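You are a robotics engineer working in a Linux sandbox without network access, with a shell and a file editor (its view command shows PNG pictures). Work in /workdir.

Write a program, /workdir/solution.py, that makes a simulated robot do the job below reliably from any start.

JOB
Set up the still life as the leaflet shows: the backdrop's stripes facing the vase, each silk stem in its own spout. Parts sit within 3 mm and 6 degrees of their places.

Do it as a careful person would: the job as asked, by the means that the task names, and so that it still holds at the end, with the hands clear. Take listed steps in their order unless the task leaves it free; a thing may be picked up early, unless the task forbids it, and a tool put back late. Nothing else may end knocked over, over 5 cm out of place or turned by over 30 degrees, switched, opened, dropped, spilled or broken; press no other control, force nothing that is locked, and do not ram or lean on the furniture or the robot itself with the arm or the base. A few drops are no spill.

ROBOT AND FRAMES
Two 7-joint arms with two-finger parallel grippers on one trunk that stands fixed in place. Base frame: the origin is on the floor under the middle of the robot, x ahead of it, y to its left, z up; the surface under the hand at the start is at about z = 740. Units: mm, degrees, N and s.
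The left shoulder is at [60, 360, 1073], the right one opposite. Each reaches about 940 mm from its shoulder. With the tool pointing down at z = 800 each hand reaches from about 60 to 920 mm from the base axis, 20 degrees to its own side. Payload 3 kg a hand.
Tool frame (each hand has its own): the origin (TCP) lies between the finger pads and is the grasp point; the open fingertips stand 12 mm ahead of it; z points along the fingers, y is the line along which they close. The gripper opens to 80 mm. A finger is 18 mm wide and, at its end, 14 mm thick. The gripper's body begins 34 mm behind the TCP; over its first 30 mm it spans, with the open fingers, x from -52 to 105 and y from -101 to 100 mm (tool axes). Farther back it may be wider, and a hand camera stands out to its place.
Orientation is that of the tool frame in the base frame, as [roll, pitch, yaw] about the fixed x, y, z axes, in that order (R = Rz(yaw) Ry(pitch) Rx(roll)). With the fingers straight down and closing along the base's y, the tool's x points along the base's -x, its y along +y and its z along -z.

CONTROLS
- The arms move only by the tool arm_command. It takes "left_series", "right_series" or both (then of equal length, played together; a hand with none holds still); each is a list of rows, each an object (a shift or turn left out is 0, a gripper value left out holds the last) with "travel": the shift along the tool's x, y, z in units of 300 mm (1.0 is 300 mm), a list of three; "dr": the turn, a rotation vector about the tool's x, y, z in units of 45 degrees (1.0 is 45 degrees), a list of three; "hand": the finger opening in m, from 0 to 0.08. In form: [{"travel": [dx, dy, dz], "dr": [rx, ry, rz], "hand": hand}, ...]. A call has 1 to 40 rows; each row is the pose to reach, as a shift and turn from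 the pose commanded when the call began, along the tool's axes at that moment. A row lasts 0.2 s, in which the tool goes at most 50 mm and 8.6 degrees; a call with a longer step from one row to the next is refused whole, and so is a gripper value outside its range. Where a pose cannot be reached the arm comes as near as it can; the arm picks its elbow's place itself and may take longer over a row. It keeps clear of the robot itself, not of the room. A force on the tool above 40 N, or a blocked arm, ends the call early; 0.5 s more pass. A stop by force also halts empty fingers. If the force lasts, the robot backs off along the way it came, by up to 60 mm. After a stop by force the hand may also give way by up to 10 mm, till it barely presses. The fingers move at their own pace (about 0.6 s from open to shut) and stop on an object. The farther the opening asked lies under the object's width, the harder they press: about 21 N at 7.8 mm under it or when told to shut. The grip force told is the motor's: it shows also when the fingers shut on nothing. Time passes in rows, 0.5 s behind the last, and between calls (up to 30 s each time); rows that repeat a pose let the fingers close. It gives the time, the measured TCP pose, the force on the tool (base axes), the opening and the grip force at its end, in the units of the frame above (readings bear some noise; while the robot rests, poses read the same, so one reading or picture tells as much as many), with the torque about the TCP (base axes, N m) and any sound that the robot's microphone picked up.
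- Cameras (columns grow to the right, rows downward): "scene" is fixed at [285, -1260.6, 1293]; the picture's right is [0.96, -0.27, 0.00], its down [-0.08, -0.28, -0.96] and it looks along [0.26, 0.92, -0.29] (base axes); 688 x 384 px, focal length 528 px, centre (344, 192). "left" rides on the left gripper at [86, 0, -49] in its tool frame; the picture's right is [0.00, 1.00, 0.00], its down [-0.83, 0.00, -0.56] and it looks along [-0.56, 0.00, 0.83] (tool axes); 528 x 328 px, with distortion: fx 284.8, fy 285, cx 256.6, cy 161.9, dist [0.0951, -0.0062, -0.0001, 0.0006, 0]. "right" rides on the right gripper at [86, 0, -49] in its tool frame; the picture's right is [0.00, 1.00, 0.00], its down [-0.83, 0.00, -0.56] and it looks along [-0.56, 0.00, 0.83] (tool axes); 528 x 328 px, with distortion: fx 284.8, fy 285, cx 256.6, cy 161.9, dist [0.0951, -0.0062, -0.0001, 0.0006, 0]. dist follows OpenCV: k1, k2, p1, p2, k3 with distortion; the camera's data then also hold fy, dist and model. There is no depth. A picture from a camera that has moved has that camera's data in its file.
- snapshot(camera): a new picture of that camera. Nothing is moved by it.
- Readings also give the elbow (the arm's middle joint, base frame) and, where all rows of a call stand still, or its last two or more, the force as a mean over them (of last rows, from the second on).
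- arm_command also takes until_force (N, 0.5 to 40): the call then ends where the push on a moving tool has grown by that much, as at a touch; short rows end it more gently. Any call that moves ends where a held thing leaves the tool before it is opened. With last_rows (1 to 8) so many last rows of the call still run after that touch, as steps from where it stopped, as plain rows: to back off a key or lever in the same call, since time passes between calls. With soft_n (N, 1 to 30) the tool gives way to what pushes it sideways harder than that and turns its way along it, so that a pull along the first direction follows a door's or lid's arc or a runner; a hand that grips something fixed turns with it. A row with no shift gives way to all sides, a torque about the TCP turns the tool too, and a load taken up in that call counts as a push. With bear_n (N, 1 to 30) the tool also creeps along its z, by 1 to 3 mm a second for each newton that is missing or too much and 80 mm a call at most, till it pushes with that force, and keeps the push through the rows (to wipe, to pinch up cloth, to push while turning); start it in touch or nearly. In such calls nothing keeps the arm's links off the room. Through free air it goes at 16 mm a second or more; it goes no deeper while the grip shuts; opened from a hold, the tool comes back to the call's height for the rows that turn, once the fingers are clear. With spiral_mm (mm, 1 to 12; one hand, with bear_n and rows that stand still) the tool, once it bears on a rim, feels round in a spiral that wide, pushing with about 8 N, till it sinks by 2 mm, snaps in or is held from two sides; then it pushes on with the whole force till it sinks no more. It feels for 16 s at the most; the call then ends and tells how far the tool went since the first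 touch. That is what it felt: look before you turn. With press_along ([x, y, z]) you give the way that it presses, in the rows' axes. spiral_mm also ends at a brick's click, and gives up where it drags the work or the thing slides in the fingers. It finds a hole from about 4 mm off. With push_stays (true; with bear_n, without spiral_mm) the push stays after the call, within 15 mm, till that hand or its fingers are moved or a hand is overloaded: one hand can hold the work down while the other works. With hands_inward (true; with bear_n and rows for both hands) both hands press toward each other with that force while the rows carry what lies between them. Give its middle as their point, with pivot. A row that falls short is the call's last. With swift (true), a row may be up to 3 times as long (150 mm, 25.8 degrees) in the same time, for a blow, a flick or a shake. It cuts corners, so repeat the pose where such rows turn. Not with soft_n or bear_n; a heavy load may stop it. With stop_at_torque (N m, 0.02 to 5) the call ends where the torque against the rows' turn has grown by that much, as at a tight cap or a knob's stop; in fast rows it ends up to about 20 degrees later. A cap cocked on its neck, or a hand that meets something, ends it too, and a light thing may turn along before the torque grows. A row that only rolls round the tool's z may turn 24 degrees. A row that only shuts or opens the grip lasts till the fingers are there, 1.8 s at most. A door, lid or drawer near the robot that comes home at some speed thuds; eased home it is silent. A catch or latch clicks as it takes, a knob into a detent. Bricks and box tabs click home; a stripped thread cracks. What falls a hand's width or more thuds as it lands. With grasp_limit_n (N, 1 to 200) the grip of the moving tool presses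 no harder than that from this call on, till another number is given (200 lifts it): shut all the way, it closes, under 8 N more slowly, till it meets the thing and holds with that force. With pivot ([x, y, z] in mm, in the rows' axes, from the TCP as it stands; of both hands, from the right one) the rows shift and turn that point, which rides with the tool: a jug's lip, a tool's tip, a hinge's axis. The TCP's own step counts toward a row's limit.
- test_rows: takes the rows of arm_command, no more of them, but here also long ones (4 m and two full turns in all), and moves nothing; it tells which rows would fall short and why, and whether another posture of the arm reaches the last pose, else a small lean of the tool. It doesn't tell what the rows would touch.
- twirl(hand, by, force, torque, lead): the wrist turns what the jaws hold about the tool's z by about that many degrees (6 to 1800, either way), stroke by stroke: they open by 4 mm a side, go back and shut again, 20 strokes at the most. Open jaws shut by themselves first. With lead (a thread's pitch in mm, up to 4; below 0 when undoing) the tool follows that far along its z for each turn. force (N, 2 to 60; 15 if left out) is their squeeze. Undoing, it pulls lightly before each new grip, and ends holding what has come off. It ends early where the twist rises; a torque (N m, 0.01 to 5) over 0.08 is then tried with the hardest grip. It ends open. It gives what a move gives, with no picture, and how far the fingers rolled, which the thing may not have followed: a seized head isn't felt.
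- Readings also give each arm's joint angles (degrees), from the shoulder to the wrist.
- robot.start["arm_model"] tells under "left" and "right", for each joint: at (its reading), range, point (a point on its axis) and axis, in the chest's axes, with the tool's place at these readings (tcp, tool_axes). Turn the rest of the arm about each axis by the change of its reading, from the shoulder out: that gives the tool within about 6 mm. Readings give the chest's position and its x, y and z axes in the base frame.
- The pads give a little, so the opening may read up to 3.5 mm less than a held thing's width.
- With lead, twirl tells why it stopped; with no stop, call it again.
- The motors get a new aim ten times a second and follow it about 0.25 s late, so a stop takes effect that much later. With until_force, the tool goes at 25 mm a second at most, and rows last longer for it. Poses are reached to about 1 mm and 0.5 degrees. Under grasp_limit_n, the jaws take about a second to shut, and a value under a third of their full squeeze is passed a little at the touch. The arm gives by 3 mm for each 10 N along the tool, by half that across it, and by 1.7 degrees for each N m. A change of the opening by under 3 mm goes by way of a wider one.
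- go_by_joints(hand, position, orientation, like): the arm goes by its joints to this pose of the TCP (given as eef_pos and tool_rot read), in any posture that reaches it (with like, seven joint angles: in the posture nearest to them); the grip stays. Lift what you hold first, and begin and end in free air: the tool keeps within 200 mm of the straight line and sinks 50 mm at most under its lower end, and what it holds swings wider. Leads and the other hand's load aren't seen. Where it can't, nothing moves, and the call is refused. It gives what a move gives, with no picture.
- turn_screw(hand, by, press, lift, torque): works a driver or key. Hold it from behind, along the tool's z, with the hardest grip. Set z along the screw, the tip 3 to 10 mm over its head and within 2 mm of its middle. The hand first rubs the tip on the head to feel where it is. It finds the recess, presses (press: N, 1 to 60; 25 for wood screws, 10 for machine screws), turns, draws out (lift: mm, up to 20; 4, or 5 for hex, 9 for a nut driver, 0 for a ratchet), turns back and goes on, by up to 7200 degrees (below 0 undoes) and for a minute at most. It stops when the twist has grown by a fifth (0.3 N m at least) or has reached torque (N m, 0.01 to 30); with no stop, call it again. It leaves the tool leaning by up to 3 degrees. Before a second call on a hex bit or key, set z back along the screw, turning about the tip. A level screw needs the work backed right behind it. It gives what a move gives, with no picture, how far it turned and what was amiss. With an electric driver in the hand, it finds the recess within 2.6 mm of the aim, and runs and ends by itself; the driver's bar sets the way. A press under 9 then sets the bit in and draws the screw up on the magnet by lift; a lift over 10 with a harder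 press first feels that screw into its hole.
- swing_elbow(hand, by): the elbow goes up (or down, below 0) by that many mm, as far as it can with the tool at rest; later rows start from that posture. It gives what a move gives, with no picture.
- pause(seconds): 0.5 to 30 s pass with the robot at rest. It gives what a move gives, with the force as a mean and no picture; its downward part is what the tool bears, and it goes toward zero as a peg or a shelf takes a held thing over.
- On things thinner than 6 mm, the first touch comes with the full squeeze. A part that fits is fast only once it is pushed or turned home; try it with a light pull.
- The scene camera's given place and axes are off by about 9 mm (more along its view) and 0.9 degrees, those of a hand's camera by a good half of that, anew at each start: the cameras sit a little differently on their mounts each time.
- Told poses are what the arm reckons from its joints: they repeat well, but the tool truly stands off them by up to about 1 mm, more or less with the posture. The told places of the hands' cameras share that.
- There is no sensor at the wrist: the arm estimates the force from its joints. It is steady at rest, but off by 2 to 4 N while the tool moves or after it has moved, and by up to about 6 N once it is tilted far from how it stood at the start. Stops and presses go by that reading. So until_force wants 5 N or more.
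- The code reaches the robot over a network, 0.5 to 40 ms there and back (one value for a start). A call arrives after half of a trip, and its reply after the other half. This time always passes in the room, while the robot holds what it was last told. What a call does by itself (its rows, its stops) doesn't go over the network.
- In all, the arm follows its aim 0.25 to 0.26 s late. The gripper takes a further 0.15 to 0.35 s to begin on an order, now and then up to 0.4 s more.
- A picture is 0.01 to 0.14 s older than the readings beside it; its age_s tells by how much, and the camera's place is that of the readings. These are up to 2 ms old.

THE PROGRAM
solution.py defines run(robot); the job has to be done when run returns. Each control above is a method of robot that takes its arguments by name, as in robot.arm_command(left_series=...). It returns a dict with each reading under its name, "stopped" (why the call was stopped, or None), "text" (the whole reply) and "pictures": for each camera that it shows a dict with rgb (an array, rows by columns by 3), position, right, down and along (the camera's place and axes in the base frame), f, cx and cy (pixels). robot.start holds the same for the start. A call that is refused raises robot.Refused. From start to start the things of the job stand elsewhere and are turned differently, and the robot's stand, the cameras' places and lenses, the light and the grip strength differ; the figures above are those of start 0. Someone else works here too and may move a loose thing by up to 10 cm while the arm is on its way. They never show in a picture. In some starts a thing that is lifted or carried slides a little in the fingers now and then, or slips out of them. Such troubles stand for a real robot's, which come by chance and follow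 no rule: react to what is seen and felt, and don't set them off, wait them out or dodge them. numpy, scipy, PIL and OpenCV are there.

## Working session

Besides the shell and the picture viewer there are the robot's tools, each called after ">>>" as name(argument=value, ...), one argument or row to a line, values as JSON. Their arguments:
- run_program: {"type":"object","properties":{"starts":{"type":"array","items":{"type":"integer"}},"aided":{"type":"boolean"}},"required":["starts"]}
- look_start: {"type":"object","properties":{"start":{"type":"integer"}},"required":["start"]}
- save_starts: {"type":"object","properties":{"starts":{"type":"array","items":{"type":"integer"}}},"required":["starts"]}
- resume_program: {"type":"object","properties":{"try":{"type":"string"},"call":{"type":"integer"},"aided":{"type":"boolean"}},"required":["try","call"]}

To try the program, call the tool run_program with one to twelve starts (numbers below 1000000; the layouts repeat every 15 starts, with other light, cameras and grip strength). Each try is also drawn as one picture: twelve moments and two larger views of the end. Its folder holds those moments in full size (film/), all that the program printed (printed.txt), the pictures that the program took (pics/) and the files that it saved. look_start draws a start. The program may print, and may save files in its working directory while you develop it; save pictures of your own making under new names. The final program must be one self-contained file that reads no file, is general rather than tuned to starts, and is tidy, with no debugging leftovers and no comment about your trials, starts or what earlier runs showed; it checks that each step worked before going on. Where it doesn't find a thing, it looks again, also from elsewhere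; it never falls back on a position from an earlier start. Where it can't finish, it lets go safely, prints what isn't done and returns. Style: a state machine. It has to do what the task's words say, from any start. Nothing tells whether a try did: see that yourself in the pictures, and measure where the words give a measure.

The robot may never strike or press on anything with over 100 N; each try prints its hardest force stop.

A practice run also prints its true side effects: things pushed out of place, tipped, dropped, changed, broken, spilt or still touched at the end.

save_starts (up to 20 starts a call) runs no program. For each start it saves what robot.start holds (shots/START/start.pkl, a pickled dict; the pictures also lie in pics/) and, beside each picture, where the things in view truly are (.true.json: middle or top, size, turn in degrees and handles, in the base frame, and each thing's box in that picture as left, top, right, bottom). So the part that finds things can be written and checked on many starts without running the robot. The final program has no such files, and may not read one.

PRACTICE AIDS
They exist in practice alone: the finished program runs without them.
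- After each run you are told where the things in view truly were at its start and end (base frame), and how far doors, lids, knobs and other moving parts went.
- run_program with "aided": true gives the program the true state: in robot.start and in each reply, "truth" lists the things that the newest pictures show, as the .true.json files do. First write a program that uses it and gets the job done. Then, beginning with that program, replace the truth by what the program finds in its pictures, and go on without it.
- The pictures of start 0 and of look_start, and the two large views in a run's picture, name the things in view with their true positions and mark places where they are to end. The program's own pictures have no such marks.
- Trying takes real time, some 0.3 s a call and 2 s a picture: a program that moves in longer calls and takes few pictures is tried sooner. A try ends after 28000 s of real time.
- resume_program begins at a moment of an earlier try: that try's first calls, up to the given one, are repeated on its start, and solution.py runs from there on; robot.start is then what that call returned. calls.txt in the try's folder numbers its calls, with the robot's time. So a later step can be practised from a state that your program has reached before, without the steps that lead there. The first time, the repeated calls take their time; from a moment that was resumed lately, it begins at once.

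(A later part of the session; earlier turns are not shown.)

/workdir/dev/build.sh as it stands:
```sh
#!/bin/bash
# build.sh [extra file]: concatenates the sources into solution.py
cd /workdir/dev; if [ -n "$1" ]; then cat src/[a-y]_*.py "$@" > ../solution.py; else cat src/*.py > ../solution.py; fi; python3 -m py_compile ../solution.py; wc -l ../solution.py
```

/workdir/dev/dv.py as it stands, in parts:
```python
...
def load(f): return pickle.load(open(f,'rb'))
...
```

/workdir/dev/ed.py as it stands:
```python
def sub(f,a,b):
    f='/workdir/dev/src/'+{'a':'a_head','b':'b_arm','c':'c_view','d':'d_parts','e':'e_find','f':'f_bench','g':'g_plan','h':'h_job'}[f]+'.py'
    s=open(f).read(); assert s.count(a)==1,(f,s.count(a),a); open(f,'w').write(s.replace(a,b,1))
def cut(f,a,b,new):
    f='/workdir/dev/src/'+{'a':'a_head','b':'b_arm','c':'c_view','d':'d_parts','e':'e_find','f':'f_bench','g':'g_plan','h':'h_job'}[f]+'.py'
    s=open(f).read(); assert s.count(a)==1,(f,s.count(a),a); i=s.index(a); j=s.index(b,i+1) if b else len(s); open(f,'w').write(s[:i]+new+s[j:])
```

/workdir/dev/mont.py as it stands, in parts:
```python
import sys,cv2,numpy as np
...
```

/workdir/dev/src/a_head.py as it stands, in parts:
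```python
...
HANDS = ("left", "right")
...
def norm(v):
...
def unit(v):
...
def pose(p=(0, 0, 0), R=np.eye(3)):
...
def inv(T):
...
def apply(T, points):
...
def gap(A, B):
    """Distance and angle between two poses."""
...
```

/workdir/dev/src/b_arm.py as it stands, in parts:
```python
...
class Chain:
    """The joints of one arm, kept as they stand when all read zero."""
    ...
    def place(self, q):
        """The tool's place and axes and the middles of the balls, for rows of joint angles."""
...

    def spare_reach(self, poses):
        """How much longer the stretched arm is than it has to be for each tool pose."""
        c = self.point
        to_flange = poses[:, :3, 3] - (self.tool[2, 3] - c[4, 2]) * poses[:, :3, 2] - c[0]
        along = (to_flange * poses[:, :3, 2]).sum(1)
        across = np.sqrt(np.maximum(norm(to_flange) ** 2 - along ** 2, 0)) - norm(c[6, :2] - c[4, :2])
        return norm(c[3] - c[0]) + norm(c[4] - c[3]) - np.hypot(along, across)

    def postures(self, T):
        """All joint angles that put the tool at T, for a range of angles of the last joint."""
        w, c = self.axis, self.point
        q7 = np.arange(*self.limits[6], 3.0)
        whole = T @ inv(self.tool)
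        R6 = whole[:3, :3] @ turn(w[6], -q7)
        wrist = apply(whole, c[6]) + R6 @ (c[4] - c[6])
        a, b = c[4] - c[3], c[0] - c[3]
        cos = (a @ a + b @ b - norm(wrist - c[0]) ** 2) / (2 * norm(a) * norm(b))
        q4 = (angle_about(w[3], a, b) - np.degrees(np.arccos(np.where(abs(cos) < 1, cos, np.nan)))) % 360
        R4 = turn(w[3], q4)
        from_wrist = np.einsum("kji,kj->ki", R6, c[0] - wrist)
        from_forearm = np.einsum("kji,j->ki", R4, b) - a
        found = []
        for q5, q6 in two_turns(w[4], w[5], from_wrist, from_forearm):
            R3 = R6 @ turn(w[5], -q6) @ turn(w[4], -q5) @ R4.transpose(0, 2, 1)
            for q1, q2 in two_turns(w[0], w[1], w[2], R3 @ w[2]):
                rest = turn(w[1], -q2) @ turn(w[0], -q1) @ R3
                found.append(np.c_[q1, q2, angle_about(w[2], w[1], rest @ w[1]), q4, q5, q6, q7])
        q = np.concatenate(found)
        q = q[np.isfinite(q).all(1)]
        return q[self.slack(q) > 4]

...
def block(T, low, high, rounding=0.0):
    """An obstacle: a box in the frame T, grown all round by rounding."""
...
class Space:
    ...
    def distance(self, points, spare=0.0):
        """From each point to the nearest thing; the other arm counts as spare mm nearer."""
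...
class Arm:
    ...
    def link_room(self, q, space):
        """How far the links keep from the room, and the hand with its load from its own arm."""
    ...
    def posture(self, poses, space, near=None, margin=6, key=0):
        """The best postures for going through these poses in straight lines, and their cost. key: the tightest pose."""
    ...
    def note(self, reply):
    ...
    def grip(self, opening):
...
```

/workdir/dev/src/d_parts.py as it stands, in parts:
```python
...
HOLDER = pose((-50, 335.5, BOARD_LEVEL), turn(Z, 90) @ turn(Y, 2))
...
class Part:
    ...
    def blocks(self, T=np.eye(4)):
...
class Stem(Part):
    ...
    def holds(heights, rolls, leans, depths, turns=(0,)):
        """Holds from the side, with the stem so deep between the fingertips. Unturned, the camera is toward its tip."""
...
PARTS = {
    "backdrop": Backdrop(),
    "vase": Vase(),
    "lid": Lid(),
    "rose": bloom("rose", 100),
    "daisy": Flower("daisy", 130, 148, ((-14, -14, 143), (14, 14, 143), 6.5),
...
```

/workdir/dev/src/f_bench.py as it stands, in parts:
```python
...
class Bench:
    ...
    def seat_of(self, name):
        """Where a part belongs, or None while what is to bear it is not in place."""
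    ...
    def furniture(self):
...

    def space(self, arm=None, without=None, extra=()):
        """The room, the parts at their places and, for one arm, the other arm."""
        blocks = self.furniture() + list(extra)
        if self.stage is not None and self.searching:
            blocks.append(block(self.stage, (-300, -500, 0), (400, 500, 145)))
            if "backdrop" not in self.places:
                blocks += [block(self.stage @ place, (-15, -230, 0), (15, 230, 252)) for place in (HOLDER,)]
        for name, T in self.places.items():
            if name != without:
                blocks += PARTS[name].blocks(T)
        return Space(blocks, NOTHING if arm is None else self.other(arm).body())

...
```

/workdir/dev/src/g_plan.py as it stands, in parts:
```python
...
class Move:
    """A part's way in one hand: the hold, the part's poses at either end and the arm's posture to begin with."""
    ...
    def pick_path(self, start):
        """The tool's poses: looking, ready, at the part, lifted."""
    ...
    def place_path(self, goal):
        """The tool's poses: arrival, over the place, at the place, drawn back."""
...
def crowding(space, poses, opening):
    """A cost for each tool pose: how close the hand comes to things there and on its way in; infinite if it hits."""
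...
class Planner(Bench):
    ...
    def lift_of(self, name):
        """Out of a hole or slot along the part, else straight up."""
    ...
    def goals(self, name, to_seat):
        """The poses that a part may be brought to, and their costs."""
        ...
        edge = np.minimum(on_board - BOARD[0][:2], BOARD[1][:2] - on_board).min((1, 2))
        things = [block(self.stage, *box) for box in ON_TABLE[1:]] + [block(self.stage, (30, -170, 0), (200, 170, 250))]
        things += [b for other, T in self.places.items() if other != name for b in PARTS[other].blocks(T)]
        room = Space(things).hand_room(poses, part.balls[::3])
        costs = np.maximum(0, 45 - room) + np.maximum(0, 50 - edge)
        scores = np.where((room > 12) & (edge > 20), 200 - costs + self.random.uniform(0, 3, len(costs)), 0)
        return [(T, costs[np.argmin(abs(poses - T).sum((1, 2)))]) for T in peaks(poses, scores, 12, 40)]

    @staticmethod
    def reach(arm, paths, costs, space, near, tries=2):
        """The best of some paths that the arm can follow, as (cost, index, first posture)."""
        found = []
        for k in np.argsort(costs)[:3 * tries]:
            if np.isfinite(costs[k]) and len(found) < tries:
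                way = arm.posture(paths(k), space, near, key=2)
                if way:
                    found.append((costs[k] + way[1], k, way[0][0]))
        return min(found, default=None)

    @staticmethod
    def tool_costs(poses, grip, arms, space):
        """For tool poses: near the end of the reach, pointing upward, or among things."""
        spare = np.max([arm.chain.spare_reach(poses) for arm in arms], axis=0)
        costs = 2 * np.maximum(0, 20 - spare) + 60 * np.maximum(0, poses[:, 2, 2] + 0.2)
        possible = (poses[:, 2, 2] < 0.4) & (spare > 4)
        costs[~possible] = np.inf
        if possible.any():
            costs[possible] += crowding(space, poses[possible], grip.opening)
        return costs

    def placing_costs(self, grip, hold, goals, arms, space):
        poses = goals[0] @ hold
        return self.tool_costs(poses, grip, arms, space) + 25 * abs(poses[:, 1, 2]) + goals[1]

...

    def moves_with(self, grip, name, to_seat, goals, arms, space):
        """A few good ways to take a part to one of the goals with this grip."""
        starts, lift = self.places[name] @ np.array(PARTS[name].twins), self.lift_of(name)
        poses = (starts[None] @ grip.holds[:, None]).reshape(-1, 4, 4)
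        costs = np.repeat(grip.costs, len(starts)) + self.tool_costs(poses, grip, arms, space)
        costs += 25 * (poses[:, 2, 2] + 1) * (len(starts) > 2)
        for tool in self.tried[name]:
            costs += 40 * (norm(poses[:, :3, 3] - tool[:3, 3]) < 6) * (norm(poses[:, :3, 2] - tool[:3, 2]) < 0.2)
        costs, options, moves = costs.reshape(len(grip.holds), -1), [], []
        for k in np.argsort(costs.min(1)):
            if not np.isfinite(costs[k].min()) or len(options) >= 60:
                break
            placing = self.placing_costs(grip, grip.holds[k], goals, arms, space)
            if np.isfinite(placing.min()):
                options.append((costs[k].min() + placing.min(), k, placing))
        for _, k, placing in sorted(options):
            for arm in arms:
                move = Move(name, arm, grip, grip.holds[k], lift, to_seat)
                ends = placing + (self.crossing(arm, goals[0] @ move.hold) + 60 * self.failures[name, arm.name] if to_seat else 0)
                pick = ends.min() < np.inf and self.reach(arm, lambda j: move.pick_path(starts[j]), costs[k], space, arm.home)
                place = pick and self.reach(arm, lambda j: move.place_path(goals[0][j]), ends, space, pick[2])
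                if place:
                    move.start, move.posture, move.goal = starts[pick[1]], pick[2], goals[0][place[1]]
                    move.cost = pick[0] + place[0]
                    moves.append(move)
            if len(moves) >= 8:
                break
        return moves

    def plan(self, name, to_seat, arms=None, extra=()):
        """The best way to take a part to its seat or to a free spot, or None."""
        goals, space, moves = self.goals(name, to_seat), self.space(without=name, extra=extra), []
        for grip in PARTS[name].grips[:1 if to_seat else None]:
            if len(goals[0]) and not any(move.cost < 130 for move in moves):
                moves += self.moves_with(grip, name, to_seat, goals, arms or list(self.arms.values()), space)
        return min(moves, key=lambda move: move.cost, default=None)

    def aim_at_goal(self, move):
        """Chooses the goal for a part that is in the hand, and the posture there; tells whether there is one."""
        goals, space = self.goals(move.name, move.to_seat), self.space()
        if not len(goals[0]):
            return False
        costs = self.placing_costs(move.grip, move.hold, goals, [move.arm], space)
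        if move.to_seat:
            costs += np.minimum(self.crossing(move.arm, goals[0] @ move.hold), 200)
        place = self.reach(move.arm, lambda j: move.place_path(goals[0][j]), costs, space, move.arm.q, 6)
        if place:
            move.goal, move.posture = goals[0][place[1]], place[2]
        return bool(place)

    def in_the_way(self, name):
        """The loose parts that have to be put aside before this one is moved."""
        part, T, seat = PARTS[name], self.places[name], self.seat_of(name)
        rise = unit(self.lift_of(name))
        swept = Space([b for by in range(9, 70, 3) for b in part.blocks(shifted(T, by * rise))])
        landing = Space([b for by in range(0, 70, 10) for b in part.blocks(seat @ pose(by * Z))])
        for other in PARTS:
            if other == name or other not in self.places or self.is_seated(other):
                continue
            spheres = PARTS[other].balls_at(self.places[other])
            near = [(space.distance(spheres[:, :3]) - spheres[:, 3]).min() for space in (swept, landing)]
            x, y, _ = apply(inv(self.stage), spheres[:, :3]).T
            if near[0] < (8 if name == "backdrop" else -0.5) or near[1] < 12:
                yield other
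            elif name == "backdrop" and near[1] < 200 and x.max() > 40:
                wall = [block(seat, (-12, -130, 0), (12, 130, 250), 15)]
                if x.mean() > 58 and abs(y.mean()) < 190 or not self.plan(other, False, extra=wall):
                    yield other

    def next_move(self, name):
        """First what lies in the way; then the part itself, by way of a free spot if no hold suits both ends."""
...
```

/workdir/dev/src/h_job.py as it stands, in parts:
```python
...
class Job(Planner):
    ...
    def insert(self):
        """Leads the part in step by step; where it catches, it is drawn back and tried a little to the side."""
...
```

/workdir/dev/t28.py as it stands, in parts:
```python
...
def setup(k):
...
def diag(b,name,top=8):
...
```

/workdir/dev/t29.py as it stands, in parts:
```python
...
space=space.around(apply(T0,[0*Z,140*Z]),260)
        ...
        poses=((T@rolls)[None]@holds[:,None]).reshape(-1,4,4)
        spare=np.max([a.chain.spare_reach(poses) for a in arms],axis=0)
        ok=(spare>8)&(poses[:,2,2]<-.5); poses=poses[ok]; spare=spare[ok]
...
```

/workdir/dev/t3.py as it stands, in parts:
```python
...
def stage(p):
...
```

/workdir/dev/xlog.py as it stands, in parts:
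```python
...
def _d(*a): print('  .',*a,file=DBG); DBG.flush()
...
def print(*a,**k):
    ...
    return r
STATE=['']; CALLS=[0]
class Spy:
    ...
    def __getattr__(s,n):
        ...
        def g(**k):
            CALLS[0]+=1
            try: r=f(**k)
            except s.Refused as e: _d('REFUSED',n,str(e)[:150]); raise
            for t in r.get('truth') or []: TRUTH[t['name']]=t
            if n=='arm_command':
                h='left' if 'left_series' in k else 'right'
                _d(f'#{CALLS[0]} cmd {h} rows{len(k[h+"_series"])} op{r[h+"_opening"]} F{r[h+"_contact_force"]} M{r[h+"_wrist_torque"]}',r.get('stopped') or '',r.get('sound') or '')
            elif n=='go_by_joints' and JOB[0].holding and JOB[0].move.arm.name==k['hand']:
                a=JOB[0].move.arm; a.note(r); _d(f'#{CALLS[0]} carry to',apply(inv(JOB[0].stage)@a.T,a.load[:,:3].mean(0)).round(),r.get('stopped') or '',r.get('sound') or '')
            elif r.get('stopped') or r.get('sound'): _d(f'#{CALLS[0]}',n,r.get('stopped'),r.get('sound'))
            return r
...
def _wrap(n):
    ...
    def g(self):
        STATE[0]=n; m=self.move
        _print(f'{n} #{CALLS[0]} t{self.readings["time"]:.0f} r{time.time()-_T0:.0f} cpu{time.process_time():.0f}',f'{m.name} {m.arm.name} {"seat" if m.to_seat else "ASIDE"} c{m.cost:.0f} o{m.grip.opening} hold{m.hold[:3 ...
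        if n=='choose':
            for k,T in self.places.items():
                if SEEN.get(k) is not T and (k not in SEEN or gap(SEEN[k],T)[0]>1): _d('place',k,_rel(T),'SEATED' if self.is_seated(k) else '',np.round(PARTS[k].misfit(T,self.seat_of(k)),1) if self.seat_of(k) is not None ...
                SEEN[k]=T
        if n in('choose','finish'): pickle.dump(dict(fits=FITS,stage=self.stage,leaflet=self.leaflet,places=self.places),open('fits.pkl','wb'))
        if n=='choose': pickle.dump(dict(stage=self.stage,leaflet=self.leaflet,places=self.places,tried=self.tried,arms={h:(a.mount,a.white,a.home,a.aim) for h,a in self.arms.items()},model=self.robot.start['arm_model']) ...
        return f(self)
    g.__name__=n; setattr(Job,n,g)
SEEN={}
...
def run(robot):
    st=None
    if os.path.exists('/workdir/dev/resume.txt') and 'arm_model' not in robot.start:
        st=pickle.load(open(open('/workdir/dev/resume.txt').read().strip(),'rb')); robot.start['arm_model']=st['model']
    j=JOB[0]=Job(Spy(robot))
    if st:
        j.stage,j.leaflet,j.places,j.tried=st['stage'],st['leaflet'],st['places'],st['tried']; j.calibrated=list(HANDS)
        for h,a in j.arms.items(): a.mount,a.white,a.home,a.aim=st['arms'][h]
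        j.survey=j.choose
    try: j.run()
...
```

```bash
cd /workdir/dev; cat > /tmp/e4.py <<'EOF'
import sys; sys.path.insert(0,'/workdir/dev')
from ed import *
cut('b','''    def spare_reach(self''','''    def postures(self''','''    def wrists(self, poses):
        """For each tool pose, the wrist's place nearest to the shoulder, and how much farther the arm could stretch."""
        c, way = self.point, poses[:, :3, 2]
        flange = poses[:, :3, 3] - (self.tool[2, 3] - c[4, 2]) * way
        wrist = flange + norm(c[6, :2] - c[4, :2]) * unit(np.cross(np.cross(way, c[0] - flange), way))
        return wrist, norm(c[3] - c[0]) + norm(c[4] - c[3]) - norm(wrist - c[0])

''')
cut('g','''        spare = np.max([arm.chain.spare_reach''','''    def placing_costs''','''        costs = np.full(len(poses), np.inf)
        for arm in arms:
            wrists, spare = arm.chain.wrists(poses)
            possible = (poses[:, 2, 2] < 0.4) & (spare > 4)
            cost = 2 * np.maximum(0, 20 - spare[possible]) + 3 * np.maximum(0, 72 - space.distance(wrists[possible]))
            costs[possible] = np.minimum(costs[possible], cost)
        possible = np.isfinite(costs)
        if possible.any():
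            costs[possible] += crowding(space, poses[possible], grip.opening)
        return costs + 60 * np.maximum(0, poses[:, 2, 2] + 0.2)

''')
EOF
python3 /tmp/e4.py; grep -n "spare_reach" src/*.py t28.py t29.py; sed -i 's/a.chain.spare_reach(poses)/a.chain.wrists(poses)[1]/' t28.py t29.py; (timeout 550 python3 t10.py 12 0 6 7 & timeout 550 python3 t10.py 3 4 5 8 14; wait)
```

```text
t28.py:16:        spare=np.max([a.chain.spare_reach(poses) for a in arms],axis=0)
t29.py:13:        spare=np.max([a.chain.spare_reach(poses) for a in arms],axis=0)
12 | poppy->ASIDE l 97 o11 s98 b24 2s | backdrop l 108 1s | vase r 62 0s | lid r 57 0s | rose r 157 o11 s60 b10 1s | FAIL daisy | poppy r 71 o11 s65 b10 0s | sprig r 132 o11 s65 b24 0s | fern l 106 o11 s65 b24 0s
3 | rose->ASIDE l 104 o11 s75 b20 2s | backdrop l 43 0s | vase r 53 0s | lid r 52 0s | rose r 91 o11 s52 b10 1s | daisy l 93 o11 s59 b10 1s | poppy->ASIDE l 149 o60 s144 b24 2s | poppy r 67 o11 s65 b10 1s | sprig r 179 o11 s65 b24 0s | fern l 94 o11 s65 b24 0s
0 | poppy->ASIDE l 108 o11 s53 b-12 2s | backdrop l 45 0s | vase r 58 0s | lid r 53 0s | rose r 139 o11 s74 b10 0s | daisy l 94 o11 s59 b10 0s | poppy r 68 o11 s52 b10 0s | sprig r 163 o11 s65 b24 0s | fern l 92 o11 s65 b24 0s
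4 | backdrop l 54 2s | vase r 68 0s | lid r 58 0s | rose l 165 o11 s53 b10 0s | daisy l 122 o11 s74 b10 0s | poppy l 203 o11 s72 b-0 0s | sprig r 171 o11 s65 b24 1s | fern l 102 o11 s65 b24 0s
5 | poppy->ASIDE r 127 o60 s144 b24 2s | backdrop l 99 1s | vase r 62 0s | lid r 65 0s | rose r 122 o11 s74 b10 1s | daisy l 100 o11 s74 b10 0s | poppy r 63 o11 s52 b10 1s | sprig r 138 o11 s65 b24 0s | fern l 96 o11 s65 b24 0s
6 | rose->ASIDE l 155 o11 s81 b-36 5s | backdrop l 54 0s | vase r 53 0s | lid r 50 0s | rose r 96 o11 s65 b10 1s | daisy l 95 o11 s52 b10 1s | poppy r 98 o11 s67 b10 1s | sprig r 231 o11 s61 b24 0s | fern l 96 o11 s65 b24 0s
7 | poppy->ASIDE l 110 o11 s73 b10 1s | backdrop l 53 0s | vase r 62 0s | lid r 45 0s | rose r 103 o11 s52 b10 1s | daisy r 181 o11 s51 b-0 1s | poppy r 66 o11 s65 b10 0s | sprig r 230 o11 s61 b24 0s | fern l 93 o11 s65 b24 0s
8 | lid->ASIDE r 124 0s | backdrop r 89 6s | vase r 79 0s | lid r 53 0s | rose l 184 o11 s65 b-0 1s | daisy l 98 o11 s73 b10 0s | poppy r 89 o11 s53 b20 0s | sprig r 157 o11 s65 b24 0s | fern l 105 o11 s65 b24 0s
14 | vase->ASIDE r 26 0s | rose->ASIDE l 130 o11 s84 b12 1s | backdrop l 54 0s | vase r 54 0s | lid r 54 0s | rose l 115 o11 s52 b10 0s | daisy l 130 o11 s74 b10 0s | poppy r 93 o11 s59 b10 0s | sprig r 193 o11 s65 b24 0s | fern l 97 o11 s65 b24 0s
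```

```bash
cd /workdir/dev; cat > t30.py <<'EOF'
from t28 import *
b=setup(12)
for name in ('backdrop','backdrop','vase','lid','rose'):
    m=b.next_move(name); b.places[m.name]=m.goal; print(m.name,(inv(b.stage)@m.goal)[:3,3],m.goal[:3,2])
name='daisy'
space=b.space(without=name); arm=b.arms['left']; grip=PARTS[name].grips[1]
starts=b.places[name]@np.array(PARTS[name].twins); poses=(starts[None]@grip.holds[:,None]).reshape(-1,4,4)
c=b.tool_costs(poses,grip,[arm],space); goals=b.goals(name,False)
print([(inv(b.stage)@T)[:2,3].round() for T in goals[0][::60]])
for k in np.argsort(c)[:12]:
    q=arm.chain.postures(poses[k])
    if len(q):
        r=arm.link_room(q,space); j=np.argmax(r); p,R,L=arm.chain.place(q[j:j+1]); d=space.distance(L[0])-Chain.BALLS[:,4]
        g=grip.holds[k//len(starts)]; m=Move(name,arm,grip,g,b.lift_of(name),False); way=arm.posture(m.pick_path(starts[k%len(starts)]),space,arm.home,key=2)
        pc=b.placing_costs(grip,g,goals,[arm],space); pc2=b.placing_costs(grip,g,goals,list(b.arms.values()),space)
        print(c[k].round(),g[2,3].round(),poses[k][:3,2].round(2),r.max().round(1),r.min().round(1),q[j].round(),np.argmin(d[5:])+5,way and way[1],pc.min(),[goals[0][j][1,3].round() for j in np.argsort(pc2)[:6]])
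EOF
python3 t30.py
```

```text
poppy [ -24.45 -207.78  -12.  ] [-0.99 -0.01  0.16]
backdrop [58.  0.  0.] [-0. -0.  1.]
vase [-22.  -0.   0.] [-0. -0.  1.]
lid [-22.     0.01  80.5 ] [0. 0. 1.]
rose [-22.     0.01  97.6 ] [0. 0. 1.]
[array([-170., -134.]), array([-147.,  -61.]), array([-170.,  134.]), array([-105., -281.]), array([-170.,   12.]), array([  41., -281.]), array([  -5., -330.]), array([  41., -330.]), array([-151., -306.]), array([-147.,   85.]), array([-105., -330.]), array([  43., -229.])]
28.0 123.0 [ 0.21 -0.25 -0.94] 3.3 -3.4 [ 155.  -93. -107.   49.  -70.   58. -173.] 15 None 8.37515056196511 [np.float64(-255.0), np.float64(-304.0), np.float64(-305.0), np.float64(-281.0), np.float64(-256.0), np.float64(-305.0)]
29.0 123.0 [ 0.21 -0.25 -0.94] 3.7 -3.4 [ 11.  72. -14.  52.  36.  47. -26.] 15 None 8.37515056196511 [np.float64(-255.0), np.float64(-304.0), np.float64(-305.0), np.float64(-281.0), np.float64(-256.0), np.float64(-305.0)]
40.0 124.0 [ 0.21 -0.25 -0.94] 1.5 -5.3 [ 155.  -94. -106.   48.  -72.   59. -173.] 15 None 8.37515056196511 [np.float64(-255.0), np.float64(-304.0), np.float64(-305.0), np.float64(-281.0), np.float64(-256.0), np.float64(-305.0)]
41.0 124.0 [ 0.21 -0.25 -0.94] 1.9 -5.3 [ 11.  73. -14.  51.  36.  48. -26.] 15 None 8.37515056196511 [np.float64(-255.0), np.float64(-304.0), np.float64(-305.0), np.float64(-281.0), np.float64(-256.0), np.float64(-305.0)]
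43.0 123.0 [ 0.18 -0.35 -0.92] 9.3 3.8 [ 156.  -91. -114.   47.  -55.   56. -179.] 15 183.10223794121464 8.37515056196511 [np.float64(-255.0), np.float64(-304.0), np.float64(-305.0), np.float64(-281.0), np.float64(-256.0), np.float64(-305.0)]
43.0 123.0 [ 0.18 -0.35 -0.92] 13.9 3.8 [ 15.  76. -26.  47.  56.  56. -32.] 15 135.34533097934118 8.37515056196511 [np.float64(-255.0), np.float64(-304.0), np.float64(-305.0), np.float64(-281.0), np.float64(-256.0), np.float64(-305.0)]
44.0 123.0 [ 0.23 -0.16 -0.96] -2.3 -6.8 [ 157.  -87. -119.   52.  -65.   54. -170.] 15 None 8.37515056196511 [np.float64(-255.0), np.float64(-304.0), np.float64(-305.0), np.float64(-281.0), np.float64(-256.0), np.float64(-305.0)]
50.0 123.0 [ 0.23 -0.16 -0.96] -2.3 -9.5 [ 11.  71. -10.  55.  24.  43. -20.] 16 None 8.37515056196511 [np.float64(-255.0), np.float64(-304.0), np.float64(-305.0), np.float64(-281.0), np.float64(-256.0), np.float64(-305.0)]
55.0 124.0 [ 0.18 -0.35 -0.92] 7.4 1.8 [ 156.  -92. -113.   46.  -57.   56. -179.] 15 214.72523199643052 8.37515056196511 [np.float64(-255.0), np.float64(-304.0), np.float64(-305.0), np.float64(-281.0), np.float64(-256.0), np.float64(-305.0)]
55.0 124.0 [ 0.18 -0.35 -0.92] 12.2 1.8 [ 15.  77. -27.  46.  57.  56. -32.] 15 147.53714603240334 8.37515056196511 [np.float64(-255.0), np.float64(-304.0), np.float64(-305.0), np.float64(-281.0), np.float64(-256.0), np.float64(-305.0)]
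59.0 124.0 [ 0.23 -0.16 -0.96] -4.0 -8.7 [ 157.  -88. -118.   51.  -66.   54. -170.] 15 None 8.37515056196511 [np.float64(-255.0), np.float64(-304.0), np.float64(-305.0), np.float64(-281.0), np.float64(-256.0), np.float64(-305.0)]
64.0 123.0 [ 0.16 -0.44 -0.88] 24.1 14.6 [-159.  -88.  121.   41.   94.   72.  -35.] 15 127.21199333517433 8.37515056196511 [np.float64(-255.0), np.float64(-304.0), np.float64(-305.0), np.float64(-281.0), np.float64(-256.0), np.float64(-305.0)]
```

```bash
cd /workdir/dev; cat > /tmp/e5.py <<'EOF'
import sys; sys.path.insert(0,'/workdir/dev')
from ed import *
cut('g','''    @staticmethod
    def tool_costs''','''    @staticmethod
    def crossing''','''    @staticmethod
    def tool_costs(poses, grip, arm, space):
        """For tool poses: near the end of the reach, pointing upward, or among things."""
        wrists, spare = arm.chain.wrists(poses)
        possible = (poses[:, 2, 2] < 0.4) & (spare > 4)
        costs = np.where(possible, 2 * np.maximum(0, 20 - spare) + 60 * np.maximum(0, poses[:, 2, 2] + 0.2), np.inf)
        if possible.any():
            costs[possible] += crowding(space, poses[possible], grip.opening)
            costs[possible] += 3 * np.maximum(0, 72 - space.distance(wrists[possible]))
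        return costs

    def placing_costs(self, move, goals, space):
        poses = goals[0] @ move.hold
        return self.tool_costs(poses, move.grip, move.arm, space) + 25 * abs(poses[:, 1, 2]) * move.to_seat + goals[1]

''')
cut('g','''    def moves_with''','''    def plan(self''','''    def moves_with(self, arm, grip, name, to_seat, goals, space):
        """A few good ways to take a part to one of the goals with this arm and grip."""
        starts, lift = self.places[name] @ np.array(PARTS[name].twins), self.lift_of(name)
        poses = (starts[None] @ grip.holds[:, None]).reshape(-1, 4, 4)
        costs = np.repeat(grip.costs, len(starts)) + self.tool_costs(poses, grip, arm, space)
        costs += 25 * (poses[:, 2, 2] + 1) * (len(starts) > 2)
        for tool in self.tried[name]:
            costs += 40 * (norm(poses[:, :3, 3] - tool[:3, 3]) < 6) * (norm(poses[:, :3, 2] - tool[:3, 2]) < 0.2)
        costs, options, moves = costs.reshape(len(grip.holds), -1), [], []
        for k in np.argsort(costs.min(1)):
            if not np.isfinite(costs[k].min()) or len(options) >= 50:
                break
            move = Move(name, arm, grip, grip.holds[k], lift, to_seat)
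            ends = self.placing_costs(move, goals, space)
            if to_seat:
                ends += self.crossing(arm, goals[0] @ move.hold) + 60 * self.failures[name, arm.name]
            if np.isfinite(ends.min()):
                options.append((costs[k].min() + ends.min(), k, move, ends))
        for _, k, move, ends in sorted(options):
            pick = self.reach(arm, lambda j: move.pick_path(starts[j]), costs[k], space, arm.home)
            place = pick and self.reach(arm, lambda j: move.place_path(goals[0][j]), ends, space, pick[2])
            if place:
                move.start, move.posture, move.goal = starts[pick[1]], pick[2], goals[0][place[1]]
                move.cost = pick[0] + place[0]
                moves.append(move)
            if len(moves) >= 5:
                break
        return moves

''')
sub('g','''                moves += self.moves_with(grip, name, to_seat, goals, arms or list(self.arms.values()), space)
''','''                for arm in arms or self.arms.values():
                    moves += self.moves_with(arm, grip, name, to_seat, goals, space)
''')
sub('g','costs = self.placing_costs(move.grip, move.hold, goals, [move.arm], space)','costs = self.placing_costs(move, goals, space)')
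sub('g','''+ 25 * abs(poses[:, 1, 2]) * move.to_seat + goals[1]''','''+ 25 * abs(poses[:, 1, 2]) + goals[1]''')
EOF
python3 /tmp/e5.py; (timeout 550 python3 t10.py 12 0 6 7 1 2 10 & timeout 550 python3 t10.py 3 4 5 8 14 11 13; wait)
```

```text
12 | poppy->ASIDE l 97 o11 s98 b24 2s | backdrop l 108 0s | vase r 62 0s | lid r 57 0s | rose r 157 o11 s60 b10 1s | daisy->ASIDE l 262 o11 s123 b-12 1s | daisy l 91 o11 s59 b10 1s | poppy r 71 o11 s65 b10 1s | sprig r 132 o11 s65 b24 0s | fern l 106 o11 s65 b24 0s
3 | rose->ASIDE l 104 o11 s75 b20 2s | backdrop l 43 0s | vase r 53 0s | lid r 52 0s | rose r 91 o11 s52 b10 1s | daisy l 93 o11 s59 b10 1s | poppy->ASIDE l 148 o60 s144 b24 1s | poppy r 67 o11 s65 b10 1s | sprig r 179 o11 s65 b24 1s | fern l 94 o11 s65 b24 0s
4 | backdrop l 54 1s | vase r 68 0s | lid r 58 0s | rose r 164 o11 s72 b-0 1s | daisy l 122 o11 s74 b10 0s | poppy l 203 o11 s72 b-0 0s | sprig r 171 o11 s65 b24 0s | fern l 102 o11 s65 b24 0s
0 | poppy->ASIDE l 114 o11 s54 b-12 1s | backdrop l 45 0s | vase r 58 0s | lid r 53 0s | rose r 139 o11 s74 b10 1s | daisy l 94 o11 s59 b10 1s | poppy r 68 o11 s52 b10 1s | sprig r 163 o11 s65 b24 0s | fern l 92 o11 s65 b24 0s
5 | poppy->ASIDE r 127 o60 s144 b24 2s | backdrop l 104 0s | vase r 62 0s | lid r 65 0s | rose r 122 o11 s74 b10 1s | daisy l 100 o11 s74 b10 1s | poppy r 63 o11 s52 b10 0s | sprig r 138 o11 s65 b24 0s | fern l 96 o11 s65 b24 0s
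6 | rose->ASIDE l 155 o11 s81 b-36 3s | backdrop l 54 0s | vase r 53 0s | lid r 50 0s | rose r 96 o11 s65 b10 1s | daisy l 95 o11 s52 b10 1s | poppy r 98 o11 s67 b10 1s | sprig r 231 o11 s61 b24 0s | fern l 96 o11 s65 b24 0s
8 | lid->ASIDE r 128 0s | rose->ASIDE l 320 o11 s95 b-0 2s | backdrop r 89 1s | vase r 79 0s | lid r 53 0s | rose r 98 o11 s65 b10 1s | daisy l 98 o11 s73 b10 1s | poppy r 89 o11 s53 b20 1s | sprig r 157 o11 s65 b24 0s | fern l 105 o11 s65 b24 0s
7 | poppy->ASIDE l 110 o11 s73 b10 0s | backdrop l 53 0s | vase r 62 0s | lid r 45 0s | rose r 103 o11 s52 b10 1s | daisy r 181 o11 s51 b-0 2s | poppy r 66 o11 s65 b10 1s | sprig r 230 o11 s61 b24 0s | fern l 93 o11 s65 b24 0s
14 | vase->ASIDE r 26 0s | rose->ASIDE l 136 o11 s84 b12 3s | backdrop l 54 0s | vase r 54 0s | lid r 54 0s | rose l 114 o11 s59 b10 1s | daisy l 130 o11 s74 b10 1s | poppy r 93 o11 s59 b10 1s | sprig r 193 o11 s65 b24 1s | fern l 97 o11 s65 b24 0s
1 | backdrop l 60 1s | poppy->ASIDE r 61 o11 s53 b10 1s | vase r 47 0s | lid l 52 0s | daisy->ASIDE r 55 o11 s66 b10 2s | rose r 138 o11 s67 b10 1s | daisy r 98 o11 s59 b10 1s | poppy r 69 o11 s59 b10 1s | sprig r 156 o11 s65 b24 0s | fern l 92 o11 s65 b24 0s
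11 | poppy->ASIDE l 100 o11 s110 b24 1s | backdrop l 60 0s | vase r 59 0s | lid r 54 0s | rose l 111 o11 s68 b20 1s | daisy l 142 o11 s53 b10 0s | poppy r 66 o11 s65 b10 1s | sprig r 141 o11 s65 b24 0s | fern l 93 o11 s65 b24 0s
13 | backdrop l 91 0s | vase r 53 0s | lid l 60 0s | rose r 140 o11 s67 b10 1s | daisy l 94 o11 s73 b10 1s | poppy l 141 o11 s73 b10 1s | sprig r 132 o11 s65 b24 0s | fern l 100 o11 s65 b24 0s
2 | backdrop l 102 0s | vase r 70 0s | lid r 58 0s | rose l 87 o11 s66 b10 1s | daisy->ASIDE l 65 o11 s113 b-0 4s | daisy r 95 o11 s53 b20 1s | poppy r 118 o11 s74 b10 0s | sprig r 145 o11 s61 b17 0s | fern l 90 o11 s65 b24 0s
10 | backdrop r 92 0s | vase r 58 0s | lid r 56 0s | rose r 147 o11 s51 b-0 1s | daisy r 111 o11 s52 b10 1s | poppy r 173 o11 s74 b10 0s | sprig r 160 o11 s65 b24 0s | fern l 111 o11 s65 b24 0s
```

```bash
cd /workdir/dev; cat > t30.py <<'EOF'
from t28 import *
b=setup(8)
for n,T in b.places.items():
    R=inv(b.stage)@T; print('  ',n,R[:3,3].round(0),R[:3,2].round(2),R[:3,1].round(2))
m=b.next_move('backdrop'); b.places[m.name]=m.goal
print(list(b.in_the_way('backdrop')))
diag(b,'rose',3)
m=b.plan('rose',False); print(m.cost,(m.start@m.hold)[:3].round(2))
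b.places['vase']=b.seat_of('vase'); m=b.plan('rose',False); print(m.cost,(m.start@m.hold)[:3].round(2))
EOF
python3 t30.py; python3 mont.py /tmp/m.png 2 1.3 n /workdir/shots/8/pics/*scene.png /workdir/shots/8/pics/*right.png
```

```text
   backdrop [-51. 335. -17.] [0.   0.05 1.  ] [-1.  0.  0.]
   vase [  88. -237.  -17.] [ 0.01 -0.01  1.  ] [-0.53 -0.85 -0.  ]
   lid [133. -99. -21.] [ 0.46 -0.    0.89] [-0.01 -1.   -0.  ]
   poppy [-69. -65.   2.] [-0.79  0.62  0.01] [-0.62 -0.79  0.  ]
   rose [122. 325. -26.] [ 0.79 -0.6   0.15] [ 0.6  0.8 -0. ]
   daisy [-301.   98.  -39.] [0.95 0.02 0.31] [-0.02  1.   -0.  ]
   fern [ 11. 225. -13.] [-0.01  0.    1.  ] [-0.  1. -0.]
   sprig [-109.  225.   -9.] [-0.02  0.01  1.  ] [ 0.02  1.   -0.01]
['rose']
rose grip 0 2880 reach 485 free 140 both 16 max spare of free 27.381170796977926
   c63 cr33 spare21 s58 z [-0.01 -0.25 -0.97] x [-0.79  0.59 -0.15] nq 17 [19, 19, 17, 19] post False
   c65 cr37 spare27 s51 z [-0.01 -0.25 -0.97] x [-0.79  0.59 -0.15] nq 16 [23, 23, 16, 19] post False
   c66 cr44 spare21 s58 z [-0.01 -0.25 -0.97] x [-0.79  0.59 -0.15] nq 17 [19, 19, 17, 19] post False
rose grip 1 31620 reach 9281 free 1240 both 265 max spare of free 57.46768610030256
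   c18 cr0 spare32 s82 z [ 0.16 -0.37 -0.91] x [ 0.77 -0.53  0.35] nq 6 [9, 9, 6, 8] post False
   c18 cr2 spare28 s94 z [ 0.22 -0.29 -0.93] x [ 0.76 -0.54  0.35] nq 6 [10, 10, 6, 8] post False
   c20 cr0 spare27 s88 z [ 0.16 -0.37 -0.91] x [ 0.77 -0.53  0.35] nq 5 [9, 9, 5, 8] post False
rose grip 2 6300 reach 815 free 585 both 74 max spare of free 44.756839528103455
   c52 cr2 spare29 s120 z [ 0.37 -0.4  -0.84] x [ 0.7  -0.47  0.54] nq 6 [15, 15, 6, 8] post False
   c53 cr3 spare34 s120 z [ 0.43 -0.32 -0.84] x [ 0.67 -0.51  0.54] nq 8 [16, 16, 8, 10] post False
   c54 cr0 spare18 s121 z [ 0.34 -0.13 -0.93] x [ 0.74 -0.58  0.35] nq 8 [10, 10, 8, 9] post False
320.28080467186743 [[ -0.79   0.58   0.18 850.6 ]
 [  0.59   0.8   -0.01 143.74]
 [ -0.15   0.1   -0.98 759.25]]
324.38599109129194 [[ -0.84   0.53   0.13 831.02]
 [  0.55   0.79   0.28 155.45]
 [  0.05   0.31  -0.95 761.25]]
```

View /tmp/m.png

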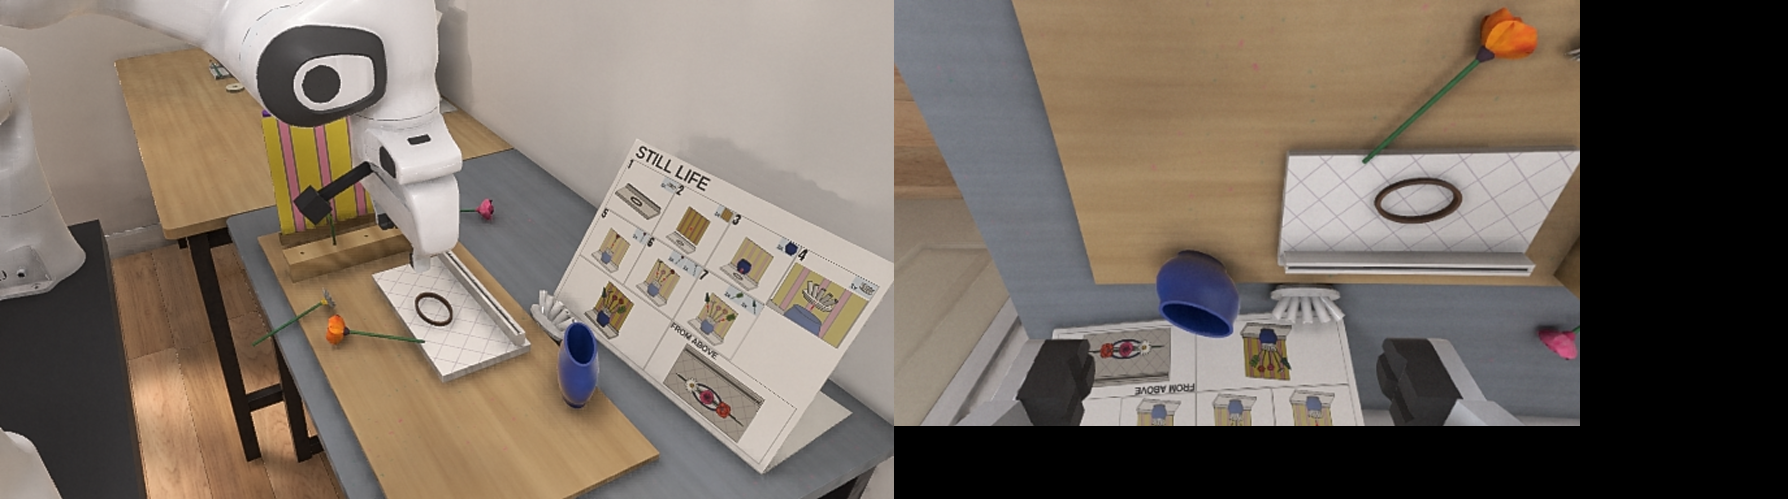

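```bash
cd /workdir/dev; cat > /tmp/e6.py <<'EOF'
import sys; sys.path.insert(0,'/workdir/dev')
from ed import *
sub('g','''                wall = [block(seat, (-12, -130, 0), (12, 130, 250), 15)]
                if x.mean() > 58 and abs(y.mean()) < 190 or not self.plan(other, False, extra=wall):
                    yield other
''','''                if x.mean() > 58 and abs(y.mean()) < 190 or self.effort(other, seat) > self.effort(other, T) + 60:
                    yield other

    def effort(self, name, backdrop):
        """How hard it would be to put a part aside with the backdrop at this pose."""
        kept, self.places["backdrop"] = self.places["backdrop"], backdrop
        move, self.places["backdrop"] = self.plan(name, False), kept
        return move.cost if move else np.inf
''')
sub('g','def plan(self, name, to_seat, arms=None, extra=()):','def plan(self, name, to_seat, arms=None):')
sub('g','self.space(without=name, extra=extra), []','self.space(without=name), []')
sub('f','def space(self, arm=None, without=None, extra=()):','def space(self, arm=None, without=None):')
sub('f','blocks = self.furniture() + list(extra)','blocks = self.furniture()')
sub('f','''                blocks += [block(self.stage @ place, (-15, -230, 0), (15, 230, 252)) for place in (HOLDER,)]''','''                blocks.append(block(self.stage @ HOLDER, (-15, -230, 0), (15, 230, 252)))''')
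EOF
python3 /tmp/e6.py; (timeout 550 python3 t10.py 12 0 6 7 1 2 10 & timeout 550 python3 t10.py 3 4 5 8 14 11 13; wait) | sed 's/ [0-9]*s / /g; s/ o11//g; s/| sprig.*//'
python3 - <<'EOF'
s=open('/workdir/dev/xlog.py').read()
old=s[s.index("            elif n=='go_by_joints' and JOB"):s.index("            elif r.get('stopped') or r.get('sound')")]
new='''            elif n=='go_by_joints':
                a=JOB[0].arms[k['hand']]; q0,t0=a.q,a.readings['time']; a.note(r); extra=r['time']-t0-(time_cpu)-.7-abs(a.q-q0).max()/43; err=abs(a.q-k['like']).max()
                if len(a.load) or err>6 or extra>1.5 or r.get('stopped') or r.get('sound'):
                    _d(f'#{CALLS[0]} swing {k["hand"]} to',apply(inv(JOB[0].stage)@a.T,a.load[:,:3].mean(0)).round() if len(a.load) else '',f'err{err:.0f} extra{extra:+.1f}','DETOUR' if extra>1.0 or err>10 else '',f'op{a.opening}',r.get('stopped') or '',r.get('sound') or '')
'''
s=s.replace(old,new).replace("            CALLS[0]+=1\n","            CALLS[0]+=1; time_cpu=min(30,time.process_time()-LAST[0])\n").replace("            for t in r.get('truth')","            LAST[0]=time.process_time()\n            for t in r.get('truth')").replace("STATE=['']; CALLS=[0]","STATE=['']; CALLS=[0]; LAST=[0]")
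s=s.replace("places=self.places,tried=self.tried,","places=self.places,tried=self.tried,leeway=self.leeway,").replace("j.calibrated=list(HANDS)","j.calibrated=list(HANDS); j.leeway=st.get('leeway',j.leeway)")
open('/workdir/dev/xlog.py','w').write(s)
EOF
./build.sh xlog.py
```

```text
12 | poppy->ASIDE l 97 s98 b24 | backdrop l 108 | vase r 62 | lid r 57 | rose r 157 s60 b10 | daisy->ASIDE l 262 s123 b-12 | daisy l 91 s59 b10 | poppy r 71 s65 b10 
3 | rose->ASIDE l 104 s75 b20 | backdrop l 43 | vase r 53 | lid r 52 | rose r 91 s52 b10 | daisy l 93 s59 b10 | poppy->ASIDE l 148 o60 s144 b24 | poppy r 67 s65 b10 
0 | poppy->ASIDE l 114 s54 b-12 | backdrop l 45 | vase r 58 | lid r 53 | rose r 139 s74 b10 | daisy l 94 s59 b10 | poppy r 68 s52 b10 
4 | backdrop l 54 | vase r 68 | lid r 58 | rose r 164 s72 b-0 | daisy l 122 s74 b10 | poppy l 203 s72 b-0 
5 | poppy->ASIDE r 127 o60 s144 b24 | backdrop l 104 | vase r 62 | lid r 65 | rose r 122 s74 b10 | daisy l 100 s74 b10 | poppy r 63 s52 b10 
6 | backdrop l 54 | vase r 53 | lid r 50 | rose l 200 s51 b-0 | daisy l 95 s52 b10 | poppy r 98 s67 b10 
8 | lid->ASIDE r 128 | backdrop r 89 | vase r 79 | lid r 53 | rose l 184 s65 b-0 | daisy l 98 s73 b10 | poppy r 89 s53 b20 
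7 | poppy->ASIDE l 110 s73 b10 | backdrop l 53 | vase r 62 | lid r 45 | rose r 103 s52 b10 | daisy r 181 s51 b-0 | poppy r 66 s65 b10 
14 | vase->ASIDE r 33 | rose->ASIDE l 142 s92 b24 | backdrop l 54 | vase r 59 | lid r 54 | rose r 96 s65 b10 | daisy l 129 s74 b10 | poppy r 93 s59 b10 
1 | backdrop l 60 | poppy->ASIDE r 61 s53 b10 | vase r 47 | lid l 52 | daisy->ASIDE r 55 s66 b10 | rose r 138 s67 b10 | daisy r 98 s59 b10 | poppy r 69 s59 b10 
11 | poppy->ASIDE l 100 s110 b24 | backdrop l 60 | vase r 59 | lid r 54 | rose l 111 s68 b20 | daisy l 142 s53 b10 | poppy r 66 s65 b10 
13 | backdrop l 91 | vase r 53 | lid l 60 | rose r 140 s67 b10 | daisy l 94 s73 b10 | poppy l 141 s73 b10 
2 | backdrop l 102 | vase r 70 | lid r 58 | rose l 87 s66 b10 | daisy->ASIDE r 64 s113 b-0 | daisy r 103 s53 b20 | poppy r 118 s74 b10 
10 | backdrop r 92 | vase r 58 | lid r 56 | rose r 147 s51 b-0 | daisy r 111 s52 b10 | poppy r 173 s74 b10 
2184 ../solution.py
```

```bash
cd /workdir/dev; python3 - <<'EOF'
s=open('xlog.py').read()
s=s.replace("                SEEN[k]=T\n","""                if SEEN.get(k) is not T and (k not in SEEN or gap(SEEN[k],T)[0]>1):
                    for nm,t in TRUTH.items():
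                        if k in nm and not any(w in nm for w in ('holder','rack')) and not (k=='vase' and 'lid' in nm): _d('   true',nm,(np.array(t['centre'])-self.stage[:3,3]).round(1),t.get('yaw'),t.get('tilt'))
                SEEN[k]=T
""")
open('xlog.py','w').write(s)
EOF
./build.sh xlog.py; python3 -c "
import json
print(json.load(open('/workdir/shots/9/pics/000_scene.true.json')))" | head -c 1500
```

```text
2187 ../solution.py
{'time_s': 0.0, 'things': [{'name': 'striped backdrop', 'centre': [705.0, 265.0, 877.0], 'size': [260.0, 3.0, 250.0], 'yaw': 0.0, 'tilt': 2, 'foot_top_z': [752.0, 1002.0], 'box': [248, 139, 350, 235]}, {'name': 'flat vase', 'centre': [624.0, -122.0, 796.0], 'size': [110.0, 56.0, 88.0], 'yaw': 84.0, 'tilt': 0, 'foot_top_z': [752.0, 840.0], 'box': [299, 242, 331, 302]}, {'name': 'five spout lid', 'centre': [723.0, -298.0, 776.0], 'size': [97.0, 46.0, 48.0], 'yaw': 142.0, 'tilt': 0, 'foot_top_z': [752.0, 800.0], 'box': [376, 295, 437, 331]}, {'name': 'silk fern', 'centre': [765.0, 150.0, 835.0], 'size': [46.0, 5.0, 158.0], 'yaw': -90.0, 'tilt': 0, 'foot_top_z': [756.0, 914.0], 'box': [335, 182, 341, 232]}, {'name': 'silk daisy', 'centre': [555.0, -52.0, 762.0], 'size': [48.0, 48.0, 148.0], 'yaw': -67.0, 'tilt': 79, 'foot_top_z': [719.0, 804.0], 'box': [255, 254, 292, 303]}, {'name': 'silk rose', 'centre': [887.0, 81.0, 758.0], 'size': [42.0, 42.0, 135.0], 'yaw': 166.0, 'tilt': 87, 'foot_top_z': [726.0, 789.0], 'box': [383, 233, 404, 259]}, {'name': 'silk poppy', 'centre': [576.0, 57.0, 762.0], 'size': [41.0, 42.0, 153.0], 'yaw': 7.0, 'tilt': 81, 'foot_top_z': [729.0, 794.0], 'box': [234, 244, 302, 275]}, {'name': 'silk leaf sprig', 'centre': [644.0, 150.0, 834.0], 'size': [43.0, 5.0, 155.0], 'yaw': -90.0, 'tilt': 1, 'foot_top_z': [756.0, 911.0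], 'box': [285, 186, 291, 236]}, {'name': 'still life board', 'centre': [705.0, -75.0, 766.0], 'size': [760.0, 340.0, 52.0], 'yaw': -90.0,
```

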